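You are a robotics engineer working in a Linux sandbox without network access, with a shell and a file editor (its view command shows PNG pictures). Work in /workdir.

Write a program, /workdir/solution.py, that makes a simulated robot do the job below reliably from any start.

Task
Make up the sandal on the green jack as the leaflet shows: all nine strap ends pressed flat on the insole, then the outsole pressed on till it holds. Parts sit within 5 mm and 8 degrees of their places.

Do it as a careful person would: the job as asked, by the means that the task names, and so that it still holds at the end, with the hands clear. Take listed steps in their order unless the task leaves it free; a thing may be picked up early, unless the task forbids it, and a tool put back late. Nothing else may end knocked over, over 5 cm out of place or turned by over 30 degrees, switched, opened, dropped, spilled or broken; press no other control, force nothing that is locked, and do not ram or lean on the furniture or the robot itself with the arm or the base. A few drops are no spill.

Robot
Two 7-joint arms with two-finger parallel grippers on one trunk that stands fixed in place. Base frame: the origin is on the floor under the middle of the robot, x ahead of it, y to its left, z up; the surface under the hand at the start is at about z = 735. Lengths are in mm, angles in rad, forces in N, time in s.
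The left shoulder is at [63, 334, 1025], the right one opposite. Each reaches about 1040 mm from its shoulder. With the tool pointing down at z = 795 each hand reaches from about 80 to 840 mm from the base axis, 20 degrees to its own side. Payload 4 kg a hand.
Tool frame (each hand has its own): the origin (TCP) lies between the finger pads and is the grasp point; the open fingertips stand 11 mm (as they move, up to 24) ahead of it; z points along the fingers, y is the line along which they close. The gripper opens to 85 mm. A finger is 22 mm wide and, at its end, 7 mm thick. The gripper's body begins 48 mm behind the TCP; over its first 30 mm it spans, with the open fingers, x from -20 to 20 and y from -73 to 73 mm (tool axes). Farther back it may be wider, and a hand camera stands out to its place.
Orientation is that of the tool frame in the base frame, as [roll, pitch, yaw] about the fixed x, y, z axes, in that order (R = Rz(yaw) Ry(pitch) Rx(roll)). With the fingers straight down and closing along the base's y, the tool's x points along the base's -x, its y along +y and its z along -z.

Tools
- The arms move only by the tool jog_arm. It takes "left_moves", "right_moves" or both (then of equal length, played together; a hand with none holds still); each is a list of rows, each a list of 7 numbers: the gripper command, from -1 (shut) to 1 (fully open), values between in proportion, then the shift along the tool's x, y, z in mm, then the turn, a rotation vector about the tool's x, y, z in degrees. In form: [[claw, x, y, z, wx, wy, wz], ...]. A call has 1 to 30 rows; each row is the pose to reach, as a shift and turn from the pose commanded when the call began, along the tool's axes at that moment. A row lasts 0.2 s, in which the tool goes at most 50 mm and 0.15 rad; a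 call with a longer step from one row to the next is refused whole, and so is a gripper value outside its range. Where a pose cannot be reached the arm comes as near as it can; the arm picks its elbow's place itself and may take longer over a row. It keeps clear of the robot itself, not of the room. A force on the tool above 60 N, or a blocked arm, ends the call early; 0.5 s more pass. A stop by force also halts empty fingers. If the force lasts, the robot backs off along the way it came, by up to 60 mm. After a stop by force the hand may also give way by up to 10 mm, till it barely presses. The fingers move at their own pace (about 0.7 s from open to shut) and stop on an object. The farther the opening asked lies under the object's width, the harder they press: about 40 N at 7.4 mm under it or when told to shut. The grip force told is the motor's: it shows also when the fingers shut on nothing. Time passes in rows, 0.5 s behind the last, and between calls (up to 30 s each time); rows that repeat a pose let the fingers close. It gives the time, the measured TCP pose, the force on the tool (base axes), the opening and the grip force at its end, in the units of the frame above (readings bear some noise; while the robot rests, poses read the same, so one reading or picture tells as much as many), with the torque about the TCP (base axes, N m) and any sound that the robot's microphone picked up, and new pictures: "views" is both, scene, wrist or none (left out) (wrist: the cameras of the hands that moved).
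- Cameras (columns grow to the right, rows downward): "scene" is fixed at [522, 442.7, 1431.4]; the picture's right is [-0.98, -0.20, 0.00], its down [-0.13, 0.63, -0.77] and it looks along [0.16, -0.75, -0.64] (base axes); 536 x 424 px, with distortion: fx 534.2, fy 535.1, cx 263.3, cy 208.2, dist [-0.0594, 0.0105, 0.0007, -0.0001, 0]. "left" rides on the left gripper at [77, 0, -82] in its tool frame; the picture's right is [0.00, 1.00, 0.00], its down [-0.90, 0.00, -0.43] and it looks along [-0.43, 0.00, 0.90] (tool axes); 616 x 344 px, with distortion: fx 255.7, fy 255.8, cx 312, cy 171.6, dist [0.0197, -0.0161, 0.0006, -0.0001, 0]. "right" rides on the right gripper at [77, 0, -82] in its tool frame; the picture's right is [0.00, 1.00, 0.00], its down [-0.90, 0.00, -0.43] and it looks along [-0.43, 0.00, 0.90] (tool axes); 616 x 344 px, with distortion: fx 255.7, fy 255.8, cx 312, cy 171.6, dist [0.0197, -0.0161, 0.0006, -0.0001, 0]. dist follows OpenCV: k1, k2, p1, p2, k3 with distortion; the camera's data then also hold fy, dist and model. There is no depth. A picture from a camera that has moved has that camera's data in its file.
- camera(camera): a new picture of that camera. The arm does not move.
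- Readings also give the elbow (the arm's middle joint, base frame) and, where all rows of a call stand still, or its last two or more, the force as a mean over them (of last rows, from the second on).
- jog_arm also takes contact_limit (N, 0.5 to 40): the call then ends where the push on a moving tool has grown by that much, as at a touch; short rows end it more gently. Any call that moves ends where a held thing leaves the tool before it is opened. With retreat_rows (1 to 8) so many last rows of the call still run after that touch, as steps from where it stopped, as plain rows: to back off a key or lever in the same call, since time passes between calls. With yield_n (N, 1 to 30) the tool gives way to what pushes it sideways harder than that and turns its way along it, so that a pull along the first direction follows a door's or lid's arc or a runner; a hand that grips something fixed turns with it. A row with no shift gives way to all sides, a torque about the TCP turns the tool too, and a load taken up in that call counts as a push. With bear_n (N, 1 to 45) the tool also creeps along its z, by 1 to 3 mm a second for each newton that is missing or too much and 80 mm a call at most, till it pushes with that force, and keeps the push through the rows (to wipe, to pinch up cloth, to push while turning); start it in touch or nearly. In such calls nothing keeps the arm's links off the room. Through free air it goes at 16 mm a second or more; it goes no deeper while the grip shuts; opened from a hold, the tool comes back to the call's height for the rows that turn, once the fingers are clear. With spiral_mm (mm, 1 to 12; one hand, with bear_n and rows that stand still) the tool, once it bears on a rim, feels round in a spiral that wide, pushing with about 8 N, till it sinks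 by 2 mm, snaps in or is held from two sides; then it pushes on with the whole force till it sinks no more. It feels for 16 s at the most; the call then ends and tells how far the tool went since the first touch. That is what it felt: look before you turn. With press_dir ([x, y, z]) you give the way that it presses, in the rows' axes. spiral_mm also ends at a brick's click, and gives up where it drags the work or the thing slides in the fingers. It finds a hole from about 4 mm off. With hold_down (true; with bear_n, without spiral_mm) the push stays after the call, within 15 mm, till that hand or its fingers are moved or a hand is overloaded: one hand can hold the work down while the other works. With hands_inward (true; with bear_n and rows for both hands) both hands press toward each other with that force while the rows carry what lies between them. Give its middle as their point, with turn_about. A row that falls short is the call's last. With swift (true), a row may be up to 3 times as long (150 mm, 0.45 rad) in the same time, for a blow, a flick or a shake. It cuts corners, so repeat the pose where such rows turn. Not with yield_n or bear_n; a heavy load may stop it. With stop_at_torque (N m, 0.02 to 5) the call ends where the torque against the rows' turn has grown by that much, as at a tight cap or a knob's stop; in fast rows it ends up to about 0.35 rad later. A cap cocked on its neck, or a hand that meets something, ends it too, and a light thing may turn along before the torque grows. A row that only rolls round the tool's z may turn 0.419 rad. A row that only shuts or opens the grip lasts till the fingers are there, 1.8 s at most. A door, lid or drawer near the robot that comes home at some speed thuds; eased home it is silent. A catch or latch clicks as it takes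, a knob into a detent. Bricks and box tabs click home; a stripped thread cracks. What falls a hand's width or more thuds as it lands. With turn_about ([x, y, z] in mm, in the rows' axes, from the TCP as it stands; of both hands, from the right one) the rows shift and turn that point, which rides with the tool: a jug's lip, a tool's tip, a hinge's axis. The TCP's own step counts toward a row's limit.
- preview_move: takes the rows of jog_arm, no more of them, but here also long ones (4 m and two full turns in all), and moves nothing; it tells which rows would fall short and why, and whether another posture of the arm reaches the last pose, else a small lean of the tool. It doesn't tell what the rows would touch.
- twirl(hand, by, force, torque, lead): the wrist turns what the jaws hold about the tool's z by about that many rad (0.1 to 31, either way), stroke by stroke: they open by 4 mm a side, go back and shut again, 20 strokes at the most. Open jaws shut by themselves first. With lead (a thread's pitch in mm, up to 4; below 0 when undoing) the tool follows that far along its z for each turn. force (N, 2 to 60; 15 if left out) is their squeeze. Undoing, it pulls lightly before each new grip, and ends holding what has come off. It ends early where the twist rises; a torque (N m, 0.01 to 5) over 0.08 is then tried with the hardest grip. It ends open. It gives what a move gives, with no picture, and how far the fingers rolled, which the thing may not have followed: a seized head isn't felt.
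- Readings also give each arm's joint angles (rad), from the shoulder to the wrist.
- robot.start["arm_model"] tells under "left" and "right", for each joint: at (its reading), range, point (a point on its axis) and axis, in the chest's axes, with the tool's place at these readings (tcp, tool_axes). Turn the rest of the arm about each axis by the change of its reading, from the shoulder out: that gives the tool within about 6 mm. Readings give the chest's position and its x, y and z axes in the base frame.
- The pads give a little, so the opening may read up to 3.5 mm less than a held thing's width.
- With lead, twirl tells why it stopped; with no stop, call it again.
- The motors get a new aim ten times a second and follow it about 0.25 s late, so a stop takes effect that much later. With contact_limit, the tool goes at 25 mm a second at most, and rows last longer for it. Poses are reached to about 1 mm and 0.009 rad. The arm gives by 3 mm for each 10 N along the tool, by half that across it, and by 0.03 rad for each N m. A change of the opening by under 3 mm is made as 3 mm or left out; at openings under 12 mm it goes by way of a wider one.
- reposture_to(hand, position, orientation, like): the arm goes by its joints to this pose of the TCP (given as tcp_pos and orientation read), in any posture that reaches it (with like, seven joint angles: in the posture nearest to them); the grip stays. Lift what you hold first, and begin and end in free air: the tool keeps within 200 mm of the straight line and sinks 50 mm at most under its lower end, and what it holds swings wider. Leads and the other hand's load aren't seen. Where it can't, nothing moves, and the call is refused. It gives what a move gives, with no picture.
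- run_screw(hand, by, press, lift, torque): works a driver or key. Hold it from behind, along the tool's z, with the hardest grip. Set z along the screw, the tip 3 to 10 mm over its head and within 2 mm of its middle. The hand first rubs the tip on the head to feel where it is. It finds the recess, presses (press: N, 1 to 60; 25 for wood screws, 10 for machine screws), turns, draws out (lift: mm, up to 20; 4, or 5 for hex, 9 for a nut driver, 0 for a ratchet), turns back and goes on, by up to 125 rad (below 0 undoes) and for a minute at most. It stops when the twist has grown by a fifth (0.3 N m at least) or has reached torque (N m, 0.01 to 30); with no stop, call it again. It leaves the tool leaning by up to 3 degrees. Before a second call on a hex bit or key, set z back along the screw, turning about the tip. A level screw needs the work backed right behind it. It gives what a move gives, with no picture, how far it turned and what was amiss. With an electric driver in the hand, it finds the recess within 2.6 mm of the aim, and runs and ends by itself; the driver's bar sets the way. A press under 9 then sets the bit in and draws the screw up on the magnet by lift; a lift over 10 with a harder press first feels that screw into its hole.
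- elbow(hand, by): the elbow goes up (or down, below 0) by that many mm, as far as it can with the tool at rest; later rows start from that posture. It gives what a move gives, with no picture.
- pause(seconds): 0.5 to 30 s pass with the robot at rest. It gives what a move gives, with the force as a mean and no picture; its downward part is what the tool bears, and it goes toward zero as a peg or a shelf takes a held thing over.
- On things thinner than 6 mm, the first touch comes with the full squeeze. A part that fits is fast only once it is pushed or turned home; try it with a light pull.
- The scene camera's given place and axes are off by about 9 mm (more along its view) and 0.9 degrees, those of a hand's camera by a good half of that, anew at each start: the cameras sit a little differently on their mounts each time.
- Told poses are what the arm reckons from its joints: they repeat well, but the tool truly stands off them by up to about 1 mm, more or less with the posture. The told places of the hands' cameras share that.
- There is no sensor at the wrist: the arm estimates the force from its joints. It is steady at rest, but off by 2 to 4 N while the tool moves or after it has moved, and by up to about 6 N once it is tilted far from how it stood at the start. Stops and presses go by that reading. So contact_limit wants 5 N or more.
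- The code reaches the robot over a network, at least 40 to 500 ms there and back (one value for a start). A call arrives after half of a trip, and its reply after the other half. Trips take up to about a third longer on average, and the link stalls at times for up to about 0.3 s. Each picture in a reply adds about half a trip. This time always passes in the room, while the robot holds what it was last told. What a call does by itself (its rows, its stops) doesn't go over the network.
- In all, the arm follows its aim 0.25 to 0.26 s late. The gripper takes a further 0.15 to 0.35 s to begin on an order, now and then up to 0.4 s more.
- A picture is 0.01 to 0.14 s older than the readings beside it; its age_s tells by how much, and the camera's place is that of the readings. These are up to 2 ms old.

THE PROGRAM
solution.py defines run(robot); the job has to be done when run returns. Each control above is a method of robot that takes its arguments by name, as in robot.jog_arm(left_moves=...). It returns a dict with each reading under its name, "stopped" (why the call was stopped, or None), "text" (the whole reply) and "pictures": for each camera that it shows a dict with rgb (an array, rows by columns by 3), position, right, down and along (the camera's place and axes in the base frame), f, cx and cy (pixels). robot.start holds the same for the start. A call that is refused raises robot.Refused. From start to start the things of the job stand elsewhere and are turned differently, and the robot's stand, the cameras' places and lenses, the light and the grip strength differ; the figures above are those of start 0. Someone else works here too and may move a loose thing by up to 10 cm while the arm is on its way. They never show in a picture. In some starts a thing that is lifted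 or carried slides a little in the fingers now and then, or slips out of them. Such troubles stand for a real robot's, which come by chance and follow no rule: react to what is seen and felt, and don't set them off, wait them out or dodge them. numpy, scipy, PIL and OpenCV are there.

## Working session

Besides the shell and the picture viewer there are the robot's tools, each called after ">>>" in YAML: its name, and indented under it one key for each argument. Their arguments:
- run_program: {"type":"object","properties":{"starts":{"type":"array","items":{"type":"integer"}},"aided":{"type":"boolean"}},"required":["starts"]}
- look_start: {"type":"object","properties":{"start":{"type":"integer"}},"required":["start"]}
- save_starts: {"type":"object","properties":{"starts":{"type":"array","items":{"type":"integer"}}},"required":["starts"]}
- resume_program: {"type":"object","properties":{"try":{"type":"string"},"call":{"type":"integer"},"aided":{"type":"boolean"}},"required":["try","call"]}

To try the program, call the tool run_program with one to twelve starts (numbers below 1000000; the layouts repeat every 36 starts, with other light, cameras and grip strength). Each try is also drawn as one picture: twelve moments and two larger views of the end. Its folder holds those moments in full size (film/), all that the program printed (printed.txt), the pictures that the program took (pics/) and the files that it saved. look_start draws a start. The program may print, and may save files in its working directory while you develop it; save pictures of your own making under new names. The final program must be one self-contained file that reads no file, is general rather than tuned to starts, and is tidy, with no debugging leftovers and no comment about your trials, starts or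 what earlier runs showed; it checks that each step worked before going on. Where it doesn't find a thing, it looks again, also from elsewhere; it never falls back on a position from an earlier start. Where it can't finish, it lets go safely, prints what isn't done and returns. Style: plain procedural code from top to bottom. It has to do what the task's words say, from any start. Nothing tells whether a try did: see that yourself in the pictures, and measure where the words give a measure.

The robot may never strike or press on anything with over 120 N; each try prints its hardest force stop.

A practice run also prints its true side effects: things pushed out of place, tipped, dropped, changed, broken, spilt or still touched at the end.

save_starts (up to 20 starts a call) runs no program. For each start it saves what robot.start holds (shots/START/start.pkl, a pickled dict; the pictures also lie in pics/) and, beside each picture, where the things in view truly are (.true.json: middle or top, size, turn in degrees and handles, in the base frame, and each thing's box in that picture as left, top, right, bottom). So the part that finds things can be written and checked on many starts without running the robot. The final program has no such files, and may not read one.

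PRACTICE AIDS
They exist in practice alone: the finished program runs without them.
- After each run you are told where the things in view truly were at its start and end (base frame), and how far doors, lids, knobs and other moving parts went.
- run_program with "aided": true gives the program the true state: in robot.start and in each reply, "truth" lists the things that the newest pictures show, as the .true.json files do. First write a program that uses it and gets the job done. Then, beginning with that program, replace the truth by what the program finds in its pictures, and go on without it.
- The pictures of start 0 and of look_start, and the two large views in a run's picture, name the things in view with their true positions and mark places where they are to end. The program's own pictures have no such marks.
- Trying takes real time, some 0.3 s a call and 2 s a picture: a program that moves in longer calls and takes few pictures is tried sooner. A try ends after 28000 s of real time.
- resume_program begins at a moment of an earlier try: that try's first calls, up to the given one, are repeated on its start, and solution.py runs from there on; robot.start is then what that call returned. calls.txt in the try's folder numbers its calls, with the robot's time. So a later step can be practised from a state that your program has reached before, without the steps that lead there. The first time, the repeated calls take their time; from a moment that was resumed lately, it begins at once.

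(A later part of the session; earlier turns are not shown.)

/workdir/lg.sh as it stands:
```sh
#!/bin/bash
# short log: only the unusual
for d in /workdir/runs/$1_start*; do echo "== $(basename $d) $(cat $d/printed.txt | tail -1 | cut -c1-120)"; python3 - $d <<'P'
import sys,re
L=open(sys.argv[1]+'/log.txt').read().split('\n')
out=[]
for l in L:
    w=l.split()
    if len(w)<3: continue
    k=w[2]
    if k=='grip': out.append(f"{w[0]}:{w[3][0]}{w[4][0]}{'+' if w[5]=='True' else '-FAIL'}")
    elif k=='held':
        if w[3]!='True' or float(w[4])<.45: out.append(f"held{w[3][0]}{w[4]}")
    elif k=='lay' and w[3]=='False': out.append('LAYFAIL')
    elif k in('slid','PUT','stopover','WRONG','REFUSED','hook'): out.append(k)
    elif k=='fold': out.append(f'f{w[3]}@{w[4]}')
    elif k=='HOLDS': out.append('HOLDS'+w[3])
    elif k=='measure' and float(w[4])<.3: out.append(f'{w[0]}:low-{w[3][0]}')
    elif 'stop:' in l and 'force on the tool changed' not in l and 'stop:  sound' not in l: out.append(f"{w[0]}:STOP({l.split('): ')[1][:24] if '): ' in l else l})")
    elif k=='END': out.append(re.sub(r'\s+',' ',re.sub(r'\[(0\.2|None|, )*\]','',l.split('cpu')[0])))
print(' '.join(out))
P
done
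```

>>> run_program:
  starts: [32,4,3,33,7,8,11,12]
  aided: true

```text
start 32: the program ran to its end; ended at 502 s after 238 calls; force stops 0; side effects: none; picture: runs/027_start32/film.png
truly, at the start (base frame, mm): moulded upper middle [646.0, 91.0, 769.0], turned -2.0 degrees; drilled last middle [760.0, -78.0, 786.0], turned 7.0 degrees; cemented insole middle [921.0, -35.0, 749.0], turned -67.0 degrees; filled outsole middle [804.0, 253.0, 742.0], turned -58.0 degrees; ninth strap end middle [621.0, 126.0, 811.0], turned to 125.0 degrees (shut 0.0, open 125.0); first strap end middle [658.0, 129.0, 810.0], turned to 125.0 degrees (shut 0.0, open 125.0); polishing cloth middle [488.0, 412.0, 755.0], its own corners [[409.0, 502.0, 738.0], [478.0, 426.0, 736.0], [621.0, 367.0, 736.0], [428.0, 423.0, 748.0]], 20% lying open; second strap end middle [681.0, 129.0, 810.0], turned to 125.0 degrees (shut 0.0, open 125.0); eighth strap end middle [619.0, 61.0, 811.0], turned to 125.0 degrees (shut 0.0, open 125.0); third strap end middle [705.0, 123.0, 810.0], turned to 125.0 degrees (shut 0.0, open 125.0); seventh strap end middle [662.0, 56.0, 810.0], turned to 125.0 degrees (shut 0.0, open 125.0); toe rest middle [663.0, 156.0, 753.0], turned -4.0 degrees; fourth strap end middle [724.0, 99.0, 810.0], turned to 125.0 degrees (shut 0.0, open 125.0); sixth strap end middle [687.0, 60.0, 810.0], turned to 125.0 degrees (shut 0.0, open 125.0)
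truly, at the end (base frame, mm): moulded upper middle [754.0, 57.0, 819.0], turned 30.0 degrees; drilled last middle [750.0, 58.0, 817.0], turned 30.0 degrees; cemented insole middle [921.0, -35.0, 749.0], turned -67.0 degrees; filled outsole middle [532.0, -102.0, 742.0], turned 0.0 degrees; polishing cloth middle [488.0, 412.0, 755.0], its own corners [[409.0, 502.0, 738.0], [478.0, 426.0, 736.0], [621.0, 367.0, 736.0], [428.0, 423.0, 748.0]], 20% lying open; wax stick middle [501.0, 654.0, 764.0], turned -59.0 degrees; cream jar middle [465.0, 714.0, 755.0], turned 121.0 degrees
truly, parts that move: ninth strap end turns from 0 (shut) to 125 (open) degrees: 125 at the start, 125 to 125 on the way, 125 at the end; first strap end turns from 0 (shut) to 125 (open) degrees: 125 at the start, 125 to 125 on the way, 125 at the end; second strap end turns from 0 (shut) to 125 (open) degrees: 125 at the start, 125 to 125 on the way, 125 at the end; eighth strap end turns from 0 (shut) to 125 (open) degrees: 125 at the start, 125 to 125 on the way, 125 at the end; third strap end turns from 0 (shut) to 125 (open) degrees: 125 at the start, 125 to 125 on the way, 125 at the end; seventh strap end turns from 0 (shut) to 125 (open) degrees: 125 at the start, 125 to 125 on the way, 125 at the end; fourth strap end turns from 0 (shut) to 125 (open) degrees: 125 at the start, 125 to 125 on the way, 125 at the end; sixth strap end turns from 0 (shut) to 125 (open) degrees: 125 at the start, 125 to 125 on the way, 125 at the end
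Stopped: the insole lies where no hand can take it. Not done: insole on the last, strap ends flat, outsole pressed on.

start 4: the program ran to its end; ended at 821 s after 448 calls; force stops 0; side effects: none; picture: runs/027_start4/film.png
truly, at the start (base frame, mm): moulded upper middle [540.0, -59.0, 770.0], turned 27.0 degrees; drilled last middle [577.0, -268.0, 786.0], turned 33.0 degrees; cemented insole middle [753.0, -289.0, 749.0], turned -68.0 degrees; filled outsole middle [821.0, -36.0, 742.0], turned 105.0 degrees; ninth strap end middle [534.0, -45.0, 827.0], turned to 125.0 degrees (shut 0.0, open 125.0); peg block middle [558.0, -281.0, 753.0], turned 33.0 degrees; left footbed middle [642.0, -423.0, 750.0], turned 1.0 degrees; first strap end middle [560.0, -26.0, 811.0], turned to 125.0 degrees (shut 0.0, open 125.0); rib rest middle [641.0, -423.0, 741.0], turned 1.0 degrees; second strap end middle [579.0, -17.0, 800.0], turned to 125.0 degrees (shut 0.0, open 125.0); third strap end middle [599.0, -10.0, 787.0], turned to 125.0 degrees (shut 0.0, open 125.0); left tread sole middle [644.0, -523.0, 742.0], turned 1.0 degrees; eighth strap end middle [551.0, -103.0, 806.0], turned to 125.0 degrees (shut 0.0, open 125.0); toe rest middle [560.0, 3.0, 753.0], turned 0.0 degrees; fourth strap end middle [621.0, -25.0, 770.0], turned to 125.0 degrees (shut 0.0, open 125.0); seventh strap end middle [586.0, -89.0, 783.0], turned to 124.7 degrees (shut 0.0, open 125.0)
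truly, at the end (base frame, mm): moulded upper middle [671.0, -125.0, 819.0], turned 1.0 degrees; drilled last middle [669.0, -122.0, 816.0], turned 1.0 degrees; cemented insole middle [665.0, -123.0, 850.0], turned 0.0 degrees; filled outsole middle [671.0, -124.0, 860.0], turned 0.0 degrees; peg block middle [558.0, -281.0, 753.0], turned 33.0 degrees; left footbed middle [642.0, -423.0, 750.0], turned 1.0 degrees; left tread sole middle [644.0, -523.0, 742.0], turned 1.0 degrees; ninth strap end middle [645.0, -106.0, 854.0], turned to 0.2 degrees (shut 0.0, open 125.0)
truly, parts that move: ninth strap end turns from 0 (shut) to 125 (open) degrees: 125 at the start, -2 to 125.1 on the way, 0.2 at the end; first strap end turns from 0 (shut) to 125 (open) degrees: 125 at the start, 0 to 125 on the way, 0.2 at the end; second strap end turns from 0 (shut) to 125 (open) degrees: 125 at the start, -0 to 125 on the way, 0.2 at the end; third strap end turns from 0 (shut) to 125 (open) degrees: 125 at the start, -0.2 to 125 on the way, 0.2 at the end; eighth strap end turns from 0 (shut) to 125 (open) degrees: 125 at the start, -0.2 to 125 on the way, 0.2 at the end; fourth strap end turns from 0 (shut) to 125 (open) degrees: 125 at the start, 0 to 125 on the way, 0.2 at the end; seventh strap end turns from 0 (shut) to 125 (open) degrees: 124.7 at the start, -0 to 124.7 on the way, 0.2 at the end; sixth strap end turns from 0 (shut) to 125 (open) degrees: 125 at the start, -0.3 to 125 on the way, 0.2 at the end
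Stopped: the outsole does not hold. Not done: outsole pressed on.

start 3: the program ran to its end; ended at 691 s after 387 calls; force stops 0; side effects: none; picture: runs/027_start3/film.png
truly, at the start (base frame, mm): moulded upper middle [444.0, -80.0, 769.0], turned -15.0 degrees; drilled last middle [531.0, -241.0, 786.0], turned 23.0 degrees; cemented insole middle [741.0, -267.0, 749.0], turned -51.0 degrees; filled outsole middle [785.0, -11.0, 742.0], turned 94.0 degrees; second strap end middle [486.0, -52.0, 810.0], turned to 125.0 degrees (shut 0.0, open 125.0); third strap end middle [509.0, -63.0, 810.0], turned to 125.0 degrees (shut 0.0, open 125.0); first strap end middle [464.0, -46.0, 810.0], turned to 125.0 degrees (shut 0.0, open 125.0); ninth strap end middle [428.0, -41.0, 811.0], turned to 125.0 degrees (shut 0.0, open 125.0); fourth strap end middle [521.0, -91.0, 810.0], turned to 125.0 degrees (shut 0.0, open 125.0); fifth strap end middle [500.0, -113.0, 810.0], turned to 125.0 degrees (shut 0.0, open 125.0); sixth strap end middle [476.0, -121.0, 810.0], turned to 125.0 degrees (shut 0.0, open 125.0); seventh strap end middle [451.0, -119.0, 810.0], turned to 125.0 degrees (shut 0.0, open 125.0); eighth strap end middle [411.0, -103.0, 811.0], turned to 125.0 degrees (shut 0.0, open 125.0); toe rest middle [507.0, -5.0, 753.0], turned 18.0 degrees; peg block middle [510.0, -251.0, 753.0], turned 23.0 degrees; left footbed middle [616.0, -412.0, 750.0], turned 6.0 degrees
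truly, at the end (base frame, mm): moulded upper middle [624.0, -112.0, 819.0], turned 6.0 degrees; drilled last middle [623.0, -109.0, 816.0], turned 6.0 degrees; cemented insole middle [621.0, -112.0, 850.0], turned 6.0 degrees; filled outsole middle [621.0, -112.0, 860.0], turned 6.0 degrees; polishing cloth middle [534.0, 323.0, 755.0], its own corners [[501.0, 438.0, 738.0], [531.0, 340.0, 736.0], [635.0, 225.0, 736.0], [484.0, 358.0, 748.0]], 20% lying open; peg block middle [510.0, -251.0, 753.0], turned 23.0 degrees; left footbed middle [616.0, -412.0, 750.0], turned 6.0 degrees; rib rest middle [616.0, -412.0, 741.0], turned 6.0 degrees; left tread sole middle [626.0, -511.0, 742.0], turned 6.0 degrees; wax stick middle [648.0, 536.0, 764.0], turned -84.0 degrees; cream jar middle [642.0, 606.0, 755.0], turned 96.0 degrees; first strap end middle [631.0, -84.0, 854.0], turned to 0.2 degrees (shut 0.0, open 125.0)
truly, parts that move: second strap end turns from 0 (shut) to 125 (open) degrees: 125 at the start, -0.2 to 125 on the way, 0.2 at the end; third strap end turns from 0 (shut) to 125 (open) degrees: 125 at the start, -0.1 to 125 on the way, 0.2 at the end; first strap end turns from 0 (shut) to 125 (open) degrees: 125 at the start, -0.8 to 125 on the way, 0.2 at the end; ninth strap end turns from 0 (shut) to 125 (open) degrees: 125 at the start, -0.6 to 125 on the way, 0.2 at the end; fourth strap end turns from 0 (shut) to 125 (open) degrees: 125 at the start, -0.6 to 125 on the way, 0.2 at the end; fifth strap end turns from 0 (shut) to 125 (open) degrees: 125 at the start, -0.4 to 125 on the way, 0.2 at the end; sixth strap end turns from 0 (shut) to 125 (open) degrees: 125 at the start, -0.4 to 125 on the way, 0.2 at the end; seventh strap end turns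 from 0 (shut) to 125 (open) degrees: 125 at the start, -0.5 to 125 on the way, 0.2 at the end
The sandal is made up.

start 33: the program ran to its end; ended at 918 s after 485 calls; force stops 0; side effects: none; picture: runs/027_start33/film.png
truly, at the start (base frame, mm): moulded upper middle [652.0, 102.0, 763.0], turned 148.0 degrees; drilled last middle [714.0, -289.0, 786.0], turned 21.0 degrees; cemented insole middle [799.0, -98.0, 749.0], turned -80.0 degrees; filled outsole middle [766.0, 92.0, 742.0], turned 91.0 degrees; third strap end middle [610.0, 156.0, 801.0], turned to 125.0 degrees (shut 0.0, open 125.0); second strap end middle [629.0, 141.0, 809.0], turned to 125.0 degrees (shut 0.0, open 125.0); first strap end middle [649.0, 129.0, 812.0], turned to 125.0 degrees (shut 0.0, open 125.0); fourth strap end middle [602.0, 172.0, 776.0], turned to 125.0 degrees (shut 0.0, open 125.0); peg block middle [693.0, -298.0, 753.0], turned 21.0 degrees; ninth strap end middle [681.0, 112.0, 814.0], turned to 125.0 degrees (shut 0.0, open 125.0); polishing cloth middle [527.0, 277.0, 755.0], its own corners [[479.0, 388.0, 738.0], [521.0, 294.0, 736.0], [639.0, 193.0, 736.0], [473.0, 306.0, 748.0]], 20% lying open; fifth strap end middle [623.0, 172.0, 754.0], turned to 125.0 degrees (shut 0.0, open 125.0); left footbed middle [698.0, -441.0, 750.0], turned 13.0 degrees; rib rest middle [697.0, -441.0, 741.0], turned 13.0 degrees; seventh strap end middle [667.0, 153.0, 745.0], turned to 125.0 degrees (shut 0.0, open 125.0); eighth strap end middle [702.0, 129.0, 756.0], turned to 125.0 degrees (shut 0.0, open 125.0)
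truly, at the end (base frame, mm): moulded upper middle [669.0, -141.0, 820.0], turned 13.0 degrees; drilled last middle [667.0, -140.0, 816.0], turned 13.0 degrees; cemented insole middle [669.0, -140.0, 850.0], turned 14.0 degrees; filled outsole middle [669.0, -140.0, 860.0], turned 14.0 degrees; polishing cloth middle [527.0, 277.0, 755.0], its own corners [[479.0, 388.0, 738.0], [521.0, 294.0, 736.0], [639.0, 193.0, 736.0], [473.0, 306.0, 748.0]], 20% lying open; wax stick middle [614.0, 503.0, 764.0], turned -77.0 degrees; cream jar middle [599.0, 571.0, 755.0], turned 103.0 degrees; left footbed middle [698.0, -441.0, 750.0], turned 13.0 degrees; rib rest middle [697.0, -441.0, 741.0], turned 13.0 degrees; shoe brush middle [577.0, 669.0, 752.0], turned -77.0 degrees; peg block middle [693.0, -298.0, 753.0], turned 21.0 degrees; first strap end middle [673.0, -113.0, 854.0], turned to 0.2 degrees (shut 0.0, open 125.0)
truly, parts that move: third strap end turns from 0 (shut) to 125 (open) degrees: 125 at the start, -0.3 to 125 on the way, 0.2 at the end; second strap end turns from 0 (shut) to 125 (open) degrees: 125 at the start, -0.1 to 125 on the way, 0.2 at the end; first strap end turns from 0 (shut) to 125 (open) degrees: 125 at the start, -0 to 125 on the way, 0.2 at the end; fourth strap end turns from 0 (shut) to 125 (open) degrees: 125 at the start, -0.5 to 125 on the way, 0.2 at the end; ninth strap end turns from 0 (shut) to 125 (open) degrees: 125 at the start, -1 to 125 on the way, 0.2 at the end; fifth strap end turns from 0 (shut) to 125 (open) degrees: 125 at the start, -0.6 to 125 on the way, 0.2 at the end; seventh strap end turns from 0 (shut) to 125 (open) degrees: 125 at the start, -0.3 to 125 on the way, 0.2 at the end; eighth strap end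 turns from 0 (shut) to 125 (open) degrees: 125 at the start, -0.7 to 125 on the way, 0.2 at the end
The sandal is made up.

start 7: the program ran to its end; ended at 760 s after 403 calls; force stops 0; side effects: none; picture: runs/027_start7/film.png
truly, at the start (base frame, mm): moulded upper middle [586.0, 19.0, 769.0], turned -18.0 degrees; drilled last middle [590.0, -352.0, 786.0], turned -24.0 degrees; cemented insole middle [745.0, -393.0, 749.0], turned -98.0 degrees; filled outsole middle [753.0, -89.0, 742.0], turned -81.0 degrees; eighth strap end middle [552.0, -2.0, 811.0], turned to 125.0 degrees (shut 0.0, open 125.0); ninth strap end middle [572.0, 59.0, 811.0], turned to 125.0 degrees (shut 0.0, open 125.0); seventh strap end middle [592.0, -19.0, 810.0], turned to 125.0 degrees (shut 0.0, open 125.0); first strap end middle [608.0, 52.0, 810.0], turned to 125.0 degrees (shut 0.0, open 125.0); sixth strap end middle [617.0, -23.0, 810.0], turned to 125.0 degrees (shut 0.0, open 125.0); second strap end middle [630.0, 45.0, 810.0], turned to 125.0 degrees (shut 0.0, open 125.0); peg block middle [568.0, -343.0, 753.0], turned -24.0 degrees; fifth strap end middle [641.0, -16.0, 810.0], turned to 125.0 degrees (shut 0.0, open 125.0); third strap end middle [652.0, 33.0, 810.0], turned to 125.0 degrees (shut 0.0, open 125.0); fourth strap end middle [663.0, 4.0, 810.0], turned to 125.0 degrees (shut 0.0, open 125.0); left footbed middle [554.0, -502.0, 750.0], turned -4.0 degrees; rib rest middle [554.0, -501.0, 741.0], turned -4.0 degrees
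truly, at the end (base frame, mm): moulded upper middle [613.0, -207.0, 819.0], turned -4.0 degrees; drilled last middle [611.0, -205.0, 816.0], turned -4.0 degrees; cemented insole middle [611.0, -206.0, 850.0], turned -4.0 degrees; filled outsole middle [611.0, -206.0, 860.0], turned -4.0 degrees; peg block middle [568.0, -343.0, 753.0], turned -24.0 degrees; left footbed middle [554.0, -502.0, 750.0], turned -4.0 degrees; rib rest middle [554.0, -501.0, 741.0], turned -4.0 degrees; first strap end middle [625.0, -181.0, 854.0], turned to 0.2 degrees (shut 0.0, open 125.0); second strap end middle [648.0, -182.0, 854.0], turned to 0.2 degrees (shut 0.0, open 125.0); polishing cloth middle [600.0, 236.0, 755.0], its own corners [[587.0, 356.0, 738.0], [599.0, 254.0, 736.0], [682.0, 123.0, 736.0], [556.0, 279.0, 748.0]], 20% lying open; left tread sole middle [547.0, -601.0, 742.0], turned -4.0 degrees; third strap end middle [669.0, -188.0, 854.0], turned to 0.2 degrees (shut 0.0, open 125.0); left toe strap middle [684.0, -506.0, 759.0], turned -4.0 degrees
truly, parts that move: eighth strap end turns from 0 (shut) to 125 (open) degrees: 125 at the start, -0 to 125 on the way, 0.2 at the end; ninth strap end turns from 0 (shut) to 125 (open) degrees: 125 at the start, -0 to 125 on the way, 0.2 at the end; seventh strap end turns from 0 (shut) to 125 (open) degrees: 125 at the start, -0.3 to 125 on the way, 0.2 at the end; first strap end turns from 0 (shut) to 125 (open) degrees: 125 at the start, -0 to 125 on the way, 0.2 at the end; sixth strap end turns from 0 (shut) to 125 (open) degrees: 125 at the start, -0.6 to 125 on the way, 0.2 at the end; second strap end turns from 0 (shut) to 125 (open) degrees: 125 at the start, 0 to 125 on the way, 0.2 at the end; fifth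 strap end turns from 0 (shut) to 125 (open) degrees: 125 at the start, -0.5 to 125 on the way, 0.2 at the end; third strap end turns from 0 (shut) to 125 (open) degrees: 125 at the start, -0.4 to 125 on the way, 0.2 at the end
The sandal is made up.

start 8: the program ran to its end; ended at 692 s after 377 calls; force stops 0; side effects: none; picture: runs/027_start8/film.png
truly, at the start (base frame, mm): moulded upper middle [484.0, -31.0, 781.0], turned 150.0 degrees; drilled last middle [669.0, -271.0, 786.0], turned -29.0 degrees; cemented insole middle [786.0, -222.0, 749.0], turned -83.0 degrees; filled outsole middle [679.0, 42.0, 742.0], turned -81.0 degrees; ninth strap end middle [489.0, -73.0, 823.0], turned to 125.0 degrees (shut 0.0, open 125.0); first strap end middle [456.0, -59.0, 822.0], turned to 125.0 degrees (shut 0.0, open 125.0); sixth strap end middle [463.0, 16.0, 822.0], turned to 125.0 degrees (shut 0.0, open 125.0); fifth strap end middle [438.0, 15.0, 822.0], turned to 125.0 degrees (shut 0.0, open 125.0); second strap end middle [436.0, -47.0, 822.0], turned to 125.0 degrees (shut 0.0, open 125.0); seventh strap end middle [486.0, 8.0, 822.0], turned to 125.0 degrees (shut 0.0, open 125.0); fourth strap end middle [412.0, -1.0, 822.0], turned to 125.0 degrees (shut 0.0, open 125.0); third strap end middle [416.0, -31.0, 822.0], turned to 125.0 degrees (shut 0.0, open 125.0); eighth strap end middle [522.0, -17.0, 823.0], turned to 125.0 degrees (shut 0.0, open 125.0); peg block middle [649.0, -261.0, 753.0], turned -29.0 degrees; left footbed middle [617.0, -417.0, 750.0], turned 7.0 degrees; rib rest middle [617.0, -417.0, 741.0], turned 7.0 degrees
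truly, at the end (base frame, mm): moulded upper middle [619.0, -117.0, 819.0], turned 7.0 degrees; filled outsole middle [617.0, -116.0, 860.0], turned 5.0 degrees; polishing cloth middle [522.0, 316.0, 755.0], its own corners [[487.0, 430.0, 738.0], [518.0, 333.0, 736.0], [625.0, 220.0, 736.0], [471.0, 350.0, 748.0]], 20% lying open; left footbed middle [617.0, -417.0, 750.0], turned 7.0 degrees; rib rest middle [617.0, -417.0, 741.0], turned 7.0 degrees; left tread sole middle [629.0, -517.0, 742.0], turned 7.0 degrees; ninth strap end middle [591.0, -100.0, 854.0], turned to 0.2 degrees (shut 0.0, open 125.0); peg block middle [649.0, -261.0, 753.0], turned -29.0 degrees; first strap end middle [626.0, -89.0, 854.0], turned to 0.2 degrees (shut 0.0, open 125.0)
truly, parts that move: ninth strap end turns from 0 (shut) to 125 (open) degrees: 125 at the start, -0.4 to 125 on the way, 0.2 at the end; first strap end turns from 0 (shut) to 125 (open) degrees: 125 at the start, 0 to 125 on the way, 0.2 at the end; sixth strap end turns from 0 (shut) to 125 (open) degrees: 125 at the start, -0 to 125 on the way, 0.2 at the end; fifth strap end turns from 0 (shut) to 125 (open) degrees: 125 at the start, -0.3 to 125 on the way, 0.2 at the end; second strap end turns from 0 (shut) to 125 (open) degrees: 125 at the start, 0 to 125 on the way, 0.2 at the end; seventh strap end turns from 0 (shut) to 125 (open) degrees: 125 at the start, 0 to 125 on the way, 0.2 at the end; fourth strap end turns from 0 (shut) to 125 (open) degrees: 125 at the start, -0.2 to 125 on the way, 0.2 at the end; third strap end turns from 0 (shut) to 125 (open) degrees: 125 at the start, 0 to 125 on the way, 0.2 at the end
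The sandal is made up.

start 11: the program ran to its end; ended at 861 s after 450 calls; force stops 0; side effects: none; picture: runs/027_start11/film.png
truly, at the start (base frame, mm): moulded upper middle [496.0, -87.0, 769.0], turned -87.0 degrees; drilled last middle [682.0, -300.0, 786.0], turned 24.0 degrees; cemented insole middle [775.0, -127.0, 749.0], turned -72.0 degrees; filled outsole middle [725.0, 39.0, 742.0], turned -72.0 degrees; fourth strap end middle [509.0, -163.0, 810.0], turned to 125.0 degrees (shut 0.0, open 125.0); fifth strap end middle [482.0, -150.0, 810.0], turned to 125.0 degrees (shut 0.0, open 125.0); eighth strap end middle [464.0, -62.0, 811.0], turned to 125.0 degrees (shut 0.0, open 125.0); sixth strap end middle [468.0, -130.0, 810.0], turned to 125.0 degrees (shut 0.0, open 125.0); third strap end middle [533.0, -143.0, 810.0], turned to 125.0 degrees (shut 0.0, open 125.0); ninth strap end middle [528.0, -59.0, 811.0], turned to 125.0 degrees (shut 0.0, open 125.0); seventh strap end middle [462.0, -106.0, 810.0], turned to 125.0 degrees (shut 0.0, open 125.0); second strap end middle [536.0, -118.0, 810.0], turned to 125.0 degrees (shut 0.0, open 125.0); first strap end middle [535.0, -95.0, 810.0], turned to 125.0 degrees (shut 0.0, open 125.0); toe rest middle [574.0, 20.0, 753.0], turned 11.0 degrees; polishing cloth middle [490.0, 298.0, 755.0], its own corners [[446.0, 410.0, 738.0], [485.0, 315.0, 736.0], [601.0, 211.0, 736.0], [437.0, 328.0, 748.0]], 20% lying open; peg block middle [661.0, -310.0, 753.0], turned 24.0 degrees
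truly, at the end (base frame, mm): moulded upper middle [623.0, -125.0, 819.0], turned 13.0 degrees; drilled last middle [621.0, -122.0, 816.0], turned 12.0 degrees; cemented insole middle [622.0, -124.0, 850.0], turned 13.0 degrees; filled outsole middle [622.0, -124.0, 860.0], turned 13.0 degrees; polishing cloth middle [490.0, 298.0, 755.0], its own corners [[446.0, 410.0, 738.0], [485.0, 315.0, 736.0], [601.0, 211.0, 736.0], [437.0, 328.0, 748.0]], 20% lying open; wax stick middle [582.0, 522.0, 764.0], turned -79.0 degrees; cream jar middle [569.0, 591.0, 755.0], turned 101.0 degrees; left footbed middle [646.0, -424.0, 750.0], turned 11.0 degrees; rib rest middle [646.0, -424.0, 741.0], turned 11.0 degrees; peg block middle [661.0, -310.0, 753.0], turned 24.0 degrees; left tread sole middle [666.0, -522.0, 742.0], turned 11.0 degrees; first strap end middle [627.0, -97.0, 854.0], turned to 0.2 degrees (shut 0.0, open 125.0); shoe brush middle [549.0, 689.0, 752.0], turned -79.0 degrees; second strap end middle [649.0, -92.0, 854.0], turned to 0.2 degrees (shut 0.0, open 125.0)
truly, parts that move: fourth strap end turns from 0 (shut) to 125 (open) degrees: 125 at the start, -0.4 to 125 on the way, 0.2 at the end; fifth strap end turns from 0 (shut) to 125 (open) degrees: 125 at the start, -0.5 to 125 on the way, 0.2 at the end; eighth strap end turns from 0 (shut) to 125 (open) degrees: 125 at the start, -2 to 125 on the way, 0.2 at the end; sixth strap end turns from 0 (shut) to 125 (open) degrees: 125 at the start, -0.6 to 125 on the way, 0.2 at the end; third strap end turns from 0 (shut) to 125 (open) degrees: 125 at the start, -0.3 to 125 on the way, 0.2 at the end; ninth strap end turns from 0 (shut) to 125 (open) degrees: 125 at the start, -0.1 to 125 on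 the way, 0.2 at the end; seventh strap end turns from 0 (shut) to 125 (open) degrees: 125 at the start, -0.2 to 125 on the way, 0.2 at the end; second strap end turns from 0 (shut) to 125 (open) degrees: 125 at the start, -0.5 to 125.4 on the way, 0.2 at the end
The sandal is made up.

start 12: the program ran to its end; ended at 207 s after 95 calls; force stops 0; side effects: none; picture: runs/027_start12/film.png
truly, at the start (base frame, mm): moulded upper middle [460.0, 81.0, 770.0], turned 75.0 degrees; drilled last middle [598.0, -244.0, 786.0], turned -15.0 degrees; cemented insole middle [768.0, -270.0, 749.0], turned -64.0 degrees; filled outsole middle [742.0, -22.0, 742.0], turned -68.0 degrees; ninth strap end middle [434.0, 95.0, 822.0], turned to 125.0 degrees (shut 0.0, open 125.0); eighth strap end middle [495.0, 74.0, 816.0], turned to 125.0 degrees (shut 0.0, open 125.0); first strap end middle [436.0, 124.0, 799.0], turned to 125.0 degrees (shut 0.0, open 125.0); second strap end middle [441.0, 141.0, 785.0], turned to 125.0 degrees (shut 0.0, open 125.0); seventh strap end middle [507.0, 106.0, 788.0], turned to 125.0 degrees (shut 0.0, open 125.0); third strap end middle [450.0, 159.0, 770.0], turned to 125.0 degrees (shut 0.0, open 125.0); sixth strap end middle [508.0, 126.0, 774.0], turned to 125.0 degrees (shut 0.0, open 125.0); fifth strap end middle [499.0, 147.0, 762.0], turned to 125.0 degrees (shut 0.0, open 125.0); fourth strap end middle [477.0, 166.0, 756.0], turned to 125.0 degrees (shut 0.0, open 125.0); toe rest middle [466.0, 0.0, 753.0], turned -19.0 degrees; polishing cloth middle [555.0, 319.0, 755.0], its own corners [[527.0, 436.0, 738.0], [552.0, 336.0, 736.0], [651.0, 217.0, 736.0], [507.0, 357.0, 748.0]], 20% lying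 open; peg block middle [576.0, -239.0, 753.0], turned -15.0 degrees
truly, at the end (base frame, mm): moulded upper middle [460.0, 81.0, 770.0], turned 75.0 degrees; drilled last middle [598.0, -244.0, 786.0], turned -15.0 degrees; cemented insole middle [768.0, -270.0, 749.0], turned -64.0 degrees; filled outsole middle [409.0, -384.0, 742.0], turned -120.0 degrees; polishing cloth middle [555.0, 319.0, 755.0], its own corners [[527.0, 436.0, 738.0], [552.0, 336.0, 736.0], [651.0, 217.0, 736.0], [507.0, 357.0, 748.0]], 20% lying open; left footbed middle [603.0, -418.0, 750.0], turned 3.0 degrees; rib rest middle [602.0, -418.0, 741.0], turned 3.0 degrees; peg block middle [576.0, -239.0, 753.0], turned -15.0 degrees; left tread sole middle [608.0, -518.0, 742.0], turned 3.0 degrees; sixth strap end middle [508.0, 126.0, 774.0], turned to 125.0 degrees (shut 0.0, open 125.0); seventh strap end middle [507.0, 106.0, 788.0], turned to 125.0 degrees (shut 0.0, open 125.0); wax stick middle [679.0, 527.0, 764.0], turned -87.0 degrees; left toe strap middle [732.0, -407.0, 759.0], turned 3.0 degrees
truly, parts that move: ninth strap end turns from 0 (shut) to 125 (open) degrees: 125 at the start, 125 to 125 on the way, 125 at the end; eighth strap end turns from 0 (shut) to 125 (open) degrees: 125 at the start, 125 to 125 on the way, 125 at the end; first strap end turns from 0 (shut) to 125 (open) degrees: 125 at the start, 125 to 125 on the way, 125 at the end; second strap end turns from 0 (shut) to 125 (open) degrees: 125 at the start, 125 to 125 on the way, 125 at the end; seventh strap end turns from 0 (shut) to 125 (open) degrees: 125 at the start, 125 to 125 on the way, 125 at the end; third strap end turns from 0 (shut) to 125 (open) degrees: 125 at the start,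 125 to 125 on the way, 125 at the end; sixth strap end turns from 0 (shut) to 125 (open) degrees: 125 at the start, 125 to 125 on the way, 125 at the end; fifth strap end turns from 0 (shut) to 125 (open) degrees: 125 at the start, 125 to 125 on the way, 125 at the end
Stopped: the left arm was stopped on its way to look. Not done: upper on the jack, last on the pin, insole on the last, strap ends flat, outsole pressed on.
```

```bash
cd /workdir && ./lg.sh 027; head -40 runs/027_start12/log.txt | cut -c1-220 | sed 's/  */ /g'
```

```text
== 027_start11 The sandal is made up.
stopover stopover 61:STOP(the held thing left the ) 62:ol+ 77:STOP(the arm was blocked (han) 83:STOP(the held thing left the ) LAYFAIL PUT 94:low-o stopover stopover 140:ol-FAIL stopover 153:ol+ 155:STOP(the arm was blocked (han) LAYFAIL PUT 180:ur+ 213:lr+ 244:il+ 356:or+ 394:or+ HOLDSFalse 413:or+ slid 441:or+ HOLDSTrue 450 861s END u[ 7.4 -1.6 85.1 1.7] l[ 5.8 1.5 81.7 0.9] i[ 6.4 -0.6 115.7 1.9] o[ 6.4 -0.6 125.7 1.9] 
== 027_start12 Stopped: the left arm was stopped on its way to look. Not done: upper on the jack, last on the pin, insole on the last, 
stopover stopover 56:ol-FAIL 64:low-o stopover 77:ol+ 93:STOP(the arm was blocked (han) 95 206s END [125.0, 125.0, 125.0, 125.0, 125.0, 125.0, 125.0, None, None] 
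== 027_start3 The sandal is made up.
stopover stopover 58:STOP(the held thing left the ) 59:or+ stopover 87:STOP(the held thing left the ) 88:or+ stopover 116:or+ stopover 142:or+ 173:ur+ 206:lr+ 236:ir+ 343:or+ 378:or+ HOLDSTrue 387 691s END u[ 6.5 -1.7 84.7 0.6] l[ 5.8 1.4 81.7 0.6] i[ 3.5 -1.4 115.7 0.6] o[ 3.5 -1.4 125.7 0.6] 
== 027_start32 Stopped: the insole lies where no hand can take it. Not done: insole on the last, strap ends flat, outsole pressed on.
stopover stopover stopover 60:ol+ stopover 89:STOP(the held thing left the ) 90:ol+ stopover 115:ol+ stopover 142:ol+ 174:ul+ 209:lr+ stopover 238 502s END u[ 8.1 -2.1 84.7 -0.6] l[ 5.2 0.8 82.7 -0.6] 
== 027_start33 The sandal is made up.
stopover stopover 60:ol+ 81:STOP(the arm was blocked (han) LAYFAIL PUT stopover 101:ol+ LAYFAIL PUT stopover 142:ol+ LAYFAIL PUT stopover 182:STOP(the held thing left the ) 183:ol+ LAYFAIL PUT 231:ul+ 264:lr+ 298:il+ 396:ir+ slid 426:or+ 450:or+ slid 476:or+ HOLDSTrue 485 918s END u[ 7.5 -0.5 85.4 0.5] l[ 5.8 1. 81.7 0.7] i[ 7.8 0.6 115.7 1.7] o[ 7.8 0.6 125.7 1.7] 
== 027_start4 Stopped: the outsole does not hold. Not done: outsole pressed on.
stopover stopover 61:ol+ stopover stopover 93:STOP(the held thing left the ) 94:or+ stopover 119:or+ 153:ul+ 185:lr+ 216:ir+ 326:or+ 362:or+ HOLDSFalse 381:or+ slid 409:or+ HOLDSFalse 439:or+ HOLDSFalse 448 821s END u[ 6.6 -2.1 85. -0.2] l[ 4.6 1. 81.7 -0.3] i[ 0.6 0.1 115.7 -1.3] o[ 6.5 -1.1 125.7 -1.3] 
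== 027_start7 The sandal is made up.
stopover stopover 60:ol+ stopover 88:STOP(the held thing left the ) 89:ol+ 92:STOP(the arm was blocked (han) LAYFAIL PUT stopover 109:ol+ 123:STOP(the arm was blocked (han) stopover 149:ol+ 182:ur+ 213:lr+ 247:ir+ 357:STOP(the held thing left the ) 358:or+ 394:or+ HOLDSTrue 403 760s END u[ 7.7 -1.4 85.1 0.3] l[ 5.5 0.3 81.7 0.3] i[ 5.6 -0.7 115.7 0.3] o[ 5.6 -0.7 125.7 0.3] 
== 027_start8 The sandal is made up.
stopover stopover 61:ol+ heldF0.30 LAYFAIL PUT stopover 82:ol+ heldF0.28 LAYFAIL PUT stopover 103:ol+ heldF0.29 LAYFAIL PUT stopover 126:STOP(the held thing left the ) 127:ol+ heldF0.29 LAYFAIL PUT 154:ul+ 189:lr+ 221:ir+ 329:ol+ 368:ol+ HOLDSTrue 377 692s END u[ 7.3 -3. 85.1 0.1] l[ 6.5 -0.9 81.7 0.4] i[ 5.4 -1.8 115.7 -1.6] o[ 5.4 -1.8 125.7 -1.6] 
28 46s search jack 0.42 [ 612. -117.1 734.3 -0. -0. 3.2] 
37 68s calibrate left [ 616.8 -116. 3. ] [-3.9 -4.5 -2.9 0.2 0.6 0.1]
47 95s calibrate right [ 616.5 -117.6 3. ] [ 0.9 1.4 -1.6 -0.8 0.1 0.2]
47 95s search upper 0.55 [459.2 82.3 767.6 4.6 35.5 74.4] err [ 2. 0.6 -1.3 -1.7 -1.9 -0.9] tilt 38
47 95s search last 0.67 [ 597.9 -245.2 784.3 -0.4 -0.6 -15.2] err [ 0.2 -1.2 -1.7 -0.4 -0.6 -0.2] tilt 0
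47 95s search insole 0.89 [ 767.6 -271.3 746.7 -0.7 -0.5 -64.3] err [ 1. -1. -2.3 -0.7 -0.5 -0.3] tilt 0
47 95s search outsole 0.75 [741.7 -21.9 737.2 1.1 1.5 -66.8] err [-0.2 -0.2 -4.8 1.1 1.5 1.2] tilt 0
47 95s stopover left (array([ 411. , -378. , 746.1, 0. , 0. , -60. ]), 'roll -0 pitch -20 yaw -0 flip 0 cost 7.2')
54 123s measure outsole 0.91 rel [129.9 89.1 7.4 0. 0.1 -70.4] err [-1.6 0.6 -0.3 0. 0.1 0.5] tilt 0
54 123s stopover left (array([ 411. , -378. , 746.1, 0. , 0. , -60. ]), 'roll -0 pitch -20 yaw -0 flip 0 cost 5.2')
56 133s grip outsole left False score 0.02 gap 74.5 roll -0 pitch -20 yaw -0 flip 0 cost 5.2
64 146s measure outsole 0.04 rel [125.8 94.1 7.3 19.9 -4.3 -63.2] err [87.3 22.5 -0.4 19.9 -4.3 7.8] tilt 0
64 146s search outsole 0.88 [683.8 58. 742.3 1.2 0. -68. ] err [-1. 0.2 0.3 1.2 0. -0. ] tilt 0
64 146s measure outsole 0.88 rel [ 76. 170.3 8. 1.2 0. -71. ] err [-1. 0.2 0.3 1.2 0. -0. ] tilt 0
70 154s measure outsole 0.88 rel [ 75.8 170.8 7.7 0.9 0.5 -71.1] err [-1.5 0.3 0. 0.9 0.5 -0.2] tilt 0
70 154s stopover left (array([ 411. , -378. , 746.1, 0. , 0. , -120. ]), 'roll 0 pitch 30 yaw 6 flip 1 cost 7.4')
77 175s grip outsole left True score 0.62 gap 41.0 roll 0 pitch 30 yaw 6 flip 1 cost 7.4
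81 182s held True 0.63 gap 40.7 rel [-218.3 -249.2 158.4 -0.1 -0.7 -122.8] err [-6. -1.3 -0.3 -0.1 -0.7 -0.8] tilt 4
84 185s held True 0.66 gap 40.7 rel [-218.9 -249.9 46.7 -0.4 0.2 -122.3] err [-6.3 -1.1 0. -0.4 0.2 -0.3] tilt 4
89 193s lay True
93 198s free_sole/locate/close_views/look/travel left stop: row 4 (right hand): the arm was blocked (hand on the other arm); the sound: None F [-2.5, 0.4, 0.5] at [365.1, -290.3, 925.8] gap 85.1
95 206s END [125.0, 125.0, 125.0, 125.0, 125.0, 125.0, 125.0, None, None] cpu 35.853151405
```

```bash
cd /workdir && f(){ awk -v a=$2 -v b=$3 '$1>=a && $1<=b' runs/$1/log.txt | cut -c1-230 | sed 's/  */ /g; s/force on the tool changed by/dF/; s/sound: None//'; }; f 027_start4 210 450; echo; f 027_start11 238 420 | grep -v "stop:"
```

```text
211 418s measure insole 0.85 rel [ 85.5 -168.9 14.9 -1.1 -0.1 -68.9] err [ 1.2 0.2 0.2 -1.1 -0.1 0.3] tilt 0
216 429s grip insole right True score 0.72 gap 43.6 roll 0 pitch 0 yaw -0 flip 0 cost -1.2
220 436s held True 0.69 gap 43.6 rel [ 5.3 -1.2 153.6 0.7 -0.2 0.6] err [-0.2 -0.1 -1.1 0.7 -0.2 -0.1] tilt 1
222 438s held True 0.70 gap 43.6 rel [ 5.8 0.6 151. 0.4 0.2 0.1] err [ 0.2 -0.3 -0.7 0.4 0.2 0.4] tilt 1
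227 443s place/bring/lay right stop: row 7 (right hand): the dF as much as was a  F [-1.1, 0.5, 2.8] at [622.4, -124.5, 868.2] gap 43.6
229 449s lay True
235 457s measure insole 0.79 rel [ 5.7 0.6 115.8 -0.5 0. -1.9] err [ 0.1 -0.4 0.1 -0.5 0. 0.4] tilt 0
235 457s PLACED insole u[ 7.2 -1. 85.1 -0.2] l[ 4.6 1. 82.7 -1.3] i[ 5.6 0.9 115.7 -2.3] [125.0, 125.0, 125.0, 125.0, 125.0, 125.0, 124.0, 125.0, 125.1]
235 457s presser right [180. -15. 18.1]
302 559s FOLDED u[ 5.5 -1.5 85.1 0.3] l[ 4.6 1. 81.7 -0.3] i[ 4.6 1. 115.7 -1.3] [0.2, 0.2, 0.2, 0.2, 0.2, 0.2, 0.2, 0.2, 0.2]
308 568s measure insole 0.59 rel [ 4.2 -0. 115.7 -0.6 -0.2 -1.2] err [-0.4 -1. -0. -0.6 -0.2 0.1] tilt 0
308 568s search insole 0.49 [ 668.6 -123. 849.9 -0.6 -0.2 0.1] err [-0.4 -1. -0.1 -0.6 -0.2 0.1] tilt 0
308 568s measure insole 0.59 rel [ 4.2 -0. 115.6 -0.7 -0.2 -1.2] err [-0.4 -1. -0.1 -0.7 -0.2 0.1] tilt 0
308 568s PLACED insole u[ 5.5 -1.5 85.1 0.3] l[ 4.6 1. 81.7 -0.3] i[ 4.6 1. 115.7 -1.3] [0.2, 0.2, 0.2, 0.2, 0.2, 0.2, 0.2, 0.2, 0.2]
314 578s measure insole 0.59 rel [ 4.2 -0.1 115.7 -0.9 -0. -1.2] err [-0.3 -1. 0. -0.9 -0. 0.1] tilt 0
314 578s search insole 0.50 [ 668.6 -123. 850. -0.9 -0. 0.1] err [-0.4 -1. -0. -0.9 -0. 0.1] tilt 0
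314 578s measure insole 0.59 rel [ 4.2 -0.1 115.7 -0.9 -0. -1.2] err [-0.3 -1. 0. -0.9 -0. 0.1] tilt 0
320 589s measure outsole 0.89 rel [-280.3 -267.1 8.8 -0.3 0.1 58.8] err [-0.2 -0.4 1.1 -0.3 0.1 0.1] tilt 0
326 602s grip outsole right True score 0.83 gap 39.6 roll -0 pitch -10 yaw -0 flip 0 cost -2.0
330 609s held True 0.76 gap 39.6 rel [ 6.7 -2.8 161.3 -0.2 -1.5 -0.2] err [-0.8 -0.7 0.6 -0.2 -1.5 0. ] tilt 1
332 611s held True 0.73 gap 39.6 rel [ 3.8 0.4 160.2 0. -0.4 -1.3] err [-0.7 -0.6 0.5 0. -0.4 0. ] tilt 2
337 616s bond/place/bring/lay right stop: row 7 (right hand): the dF as much as was a  F [0.0, -1.6, 1.6] at [645.1, -122.5, 878.5] gap 58.1
339 622s lay True
345 631s measure outsole 0.83 rel [ 5.6 0. 127.3 0.6 1.1 -1.4] err [ 0. -0.9 0.6 0.6 1.1 -0.1] tilt 2
345 631s PLACED outsole u[ 6.8 -1.1 85.1 0. ] l[ 4.6 1. 81.7 -0.3] i[ 0.6 1.1 115.7 -1.3] o[ 5.6 0.9 126.7 -1.3] [0.2, 0.2, 0.2, 0.2, 0.2, 0.2, 0.2, 0.2, -0.1]
345 631s presser right [180. -15. 19.6]
348 635s bond/press_outsole right stop: row 9 (right hand): the dF as much as was a  F [-1.6, -1.7, 2.8] at [662.8, -121.5, 894.4] gap 0.0
349 637s bond/press_outsole right stop:  F [-6.6, -4.9, 42.6] at [662.5, -121.4, 893.8] gap 0.0
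356 654s measure outsole 0.82 rel [ 5.8 0.3 127.2 0.6 1.2 -1.2] err [ 0.3 -0.6 0.5 0.6 1.2 0.1] tilt 2
362 664s grip outsole right True score 0.79 gap 58.1 roll -0 pitch -10 yaw -0 flip 0 cost -2.0
370 679s HOLDS False u[ 5.6 -1.2 85.1 -0.3] l[ 4.6 1. 81.7 -0.3] i[ 0.6 1.1 115.7 -1.3] o[ 5.6 -0.1 125.7 -1.3] [0.2, 0.2, 0.2, 0.2, 0.2, 0.2, 0.2, 0.2, 0.2]
376 688s measure outsole 0.84 rel [ 5.9 -1. 125.6 -0.7 -0.1 -1.1] err [ 0.4 -0.9 -0.1 -0.7 -0.1 0.2] tilt 0
381 697s grip outsole right True score 0.79 gap 58.4 roll -0 pitch -10 yaw -0 flip 0 cost -2.0
382 697s held True 0.74 gap 58.4 rel [ 6.3 -1.7 126. -0.6 -0.9 -0.8] err [-0.2 -0.7 0.3 -0.6 -0.9 0.5] tilt 0
385 702s slid
391 711s measure outsole 0.84 rel [ 3.7 -0.7 125.7 -1. -0. -1.3] err [ 0.1 -0.7 -0. -1. -0. -0.1] tilt 0
391 711s PLACED outsole u[ 5.6 -1.5 85.1 0.4] l[ 4.6 1. 81.7 -0.3] i[ -1.4 1.1 115.7 -1.3] o[ 3.6 -0. 125.7 -1.3] [0.2, 0.2, 0.2, 0.2, 0.2, 0.2, 0.2, 0.2, 0.2]
391 711s presser right [180. -15. 19.6]
396 717s bond/press_outsole right stop: row 9 (right hand): the dF as much as was a  F [0.0, -1.6, 3.4] at [660.6, -121.8, 892.9] gap 0.0
397 719s bond/press_outsole right stop:  F [-6.1, -3.3, 45.5] at [661.1, -121.8, 892.5] gap 0.0
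404 737s measure outsole 0.83 rel [ 4.7 -0.4 125.5 -1.2 0.2 -1.3] err [ 0.1 -0.4 -0.2 -1.2 0.2 -0. ] tilt 0
409 745s grip outsole right True score 0.79 gap 58.4 roll -0 pitch -10 yaw -0 flip 0 cost -2.0
417 761s HOLDS False u[ 6.3 -1.8 85.1 0.1] l[ 4.6 1. 81.7 -0.3] i[ -0.4 1.1 115.7 -1.3] o[ 4.6 -0. 125.7 -1.3] [0.2, 0.2, 0.2, 0.2, 0.2, 0.2, 0.2, 0.2, 0.2]
423 770s measure outsole 0.83 rel [ 4.8 -0.9 125.8 -0.5 -0.3 -1.1] err [ 0.2 -0.8 0.1 -0.5 -0.3 0.2] tilt 0
423 770s PLACED outsole u[ 6.3 -1.8 85.1 0.1] l[ 4.6 1. 81.7 -0.3] i[ -0.4 1.1 115.7 -1.3] o[ 4.6 -0. 125.7 -1.3] [0.2, 0.2, 0.2, 0.2, 0.2, 0.2, 0.2, 0.2, 0.2]
423 770s presser right [180. -15. 19.5]
426 773s bond/press_outsole right stop: row 8 (right hand): the dF as much as was a  F [1.4, -0.9, 2.5] at [661.3, -121.9, 892.8] gap 0.0
427 776s bond/press_outsole right stop:  F [-8.0, -3.0, 47.4] at [661.4, -121.8, 892.3] gap 0.0
434 793s measure outsole 0.83 rel [ 5.9 -0.4 125.6 -0.8 -0.1 -1.1] err [ 0.3 -0.4 -0.1 -0.8 -0.1 0.1] tilt 0
439 801s grip outsole right True score 0.79 gap 58.1 roll -0 pitch -10 yaw -0 flip 0 cost -2.0
447 818s HOLDS False u[ 7. -1.7 85.2 0. ] l[ 4.6 1. 81.7 -0.3] i[ 0.6 0.1 115.7 -1.3] o[ 6.5 -1.1 125.7 -1.3] [0.2, 0.2, 0.2, 0.2, 0.2, 0.2, 0.2, 0.2, 0.2]
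448 821s END u[ 6.6 -2.1 85. -0.2] l[ 4.6 1. 81.7 -0.3] i[ 0.6 0.1 115.7 -1.3] o[ 6.5 -1.1 125.7 -1.3] [None, None, None, None, None, None, 0.2, 0.2, 0.2] cpu 66.026991197

239 482s measure insole 0.90 rel [155.5 -33.5 14.6 -0.6 0. -83.2] err [-1.1 -0.2 -0.1 -0.6 0. 0.4] tilt 0
244 496s grip insole left True score 0.76 gap 42.9 roll -0 pitch -50 yaw -0 flip 0 cost 3.1
248 504s held True 0.80 gap 42.9 rel [ 7.2 0.2 156.5 0.4 0.3 0.2] err [ 0.5 0.3 -1.2 0.4 0.3 -0.2] tilt 0
250 506s held True 0.81 gap 42.9 rel [ 5.3 0.1 150.5 0.2 -0.4 -0.2] err [ 0.5 -0.2 -1.2 0.2 -0.4 0.4] tilt 1
257 518s lay True
263 526s measure insole 0.85 rel [ 5. 0.4 115.7 1.4 0.4 -0.4] err [-0.8 0.3 -0. 1.4 0.4 0.2] tilt 0
263 526s PLACED insole u[ 6.8 -2.6 85.1 -0.2] l[ 5.7 0.1 82.7 -0.5] i[ 5.7 0.1 115.7 -0.5] [125.0, 125.0, 125.0, 125.0, 125.0, 125.0, 125.0, 125.0, 125.0]
263 526s presser right [180. -15. 19.6]
331 642s FOLDED u[ 6.3 -0.7 85.1 1.4] l[ 4.9 1.7 81.7 1.9] i[ 3.5 -0. 115.7 0.9] [0.2, 0.2, 0.2, 0.2, 0.2, 0.2, 0.2, 0.2, 0.2]
337 652s measure insole 0.65 rel [ 3.8 0. 115.5 -0.5 0. 0.9] err [ 0.3 0.1 -0.2 -0.5 0. -0. ] tilt 0
337 652s PLACED insole u[ 6.3 -0.7 85.1 1.4] l[ 4.9 1.7 81.7 1.9] i[ 3.5 -0. 115.7 0.9] [0.2, 0.2, 0.2, 0.2, 0.2, 0.2, 0.2, 0.2, 0.2]
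343 662s measure insole 0.64 rel [ 3.8 -0.1 115.8 0.2 -0. 0.9] err [ 0.3 -0. 0.1 0.2 -0. -0. ] tilt 0
349 674s measure outsole 0.91 rel [-274.8 -226.3 8. 0. -0.1 -67.9] err [ 0.1 -0.8 0.3 0. -0.1 0.2] tilt 0
356 688s grip outsole right True score 0.74 gap 38.4 roll 0 pitch 0 yaw -0 flip 0 cost -0.7
360 695s held True 0.72 gap 38.4 rel [ 5. -0.9 162.4 0.1 -0.8 0.7] err [-0.4 -0.5 0.7 0.1 -0.8 -0.2] tilt 1
362 697s held True 0.74 gap 38.4 rel [ 4.2 -0.3 160.8 -0.1 -0.1 1. ] err [-0.3 -0.1 1.1 -0.1 -0.1 0.1] tilt 1
369 708s lay True
375 717s measure outsole 0.86 rel [ 5.1 -0.2 127.4 -0.7 0.8 1. ] err [-0.4 0.3 -0.3 -0.7 0.8 0.1] tilt 1
375 717s PLACED outsole u[ 7.2 -0.4 85.1 0.7] l[ 4.9 1.7 81.7 0.9] i[ 5.5 -0.4 115.7 0.9] o[ 5.5 -0.4 127.7 0.9] [0.2, 0.2, 0.2, 0.2, 0.2, 0.2, 0.2, -0.1, 0.2]
375 717s presser right [180. -15. 20.6]
388 744s measure outsole 0.87 rel [ 5.2 -0.1 127.3 -0.9 0.7 1. ] err [-0.3 0.3 -0.4 -0.9 0.7 0.1] tilt 1
394 755s grip outsole right True score 0.77 gap 57.9 roll 0 pitch 0 yaw -0 flip 0 cost -0.7
402 771s HOLDS False u[ 7.3 -0.9 85.1 1.5] l[ 4.9 1.7 81.7 0.9] i[ 5.3 -1.4 115.7 1.9] o[ 5.3 -1.4 127.7 0.9] [0.2, 0.2, 0.2, 0.2, None, None, 0.2, -0.0, 0.2]
408 780s measure outsole 0.87 rel [ 5.5 -1.3 127. -0.9 0.7 1.2] err [ 0.2 0.1 -0.7 -0.9 0.7 0.3] tilt 1
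413 790s grip outsole right True score 0.79 gap 57.9 roll 0 pitch 0 yaw -0 flip 0 cost -0.7
414 790s held True 0.65 gap 57.9 rel [ 5.7 -2.4 128. -0.9 0. 1.2] err [-0.4 0.2 0.3 -0.9 0. 0.3] tilt 1
419 798s slid
```

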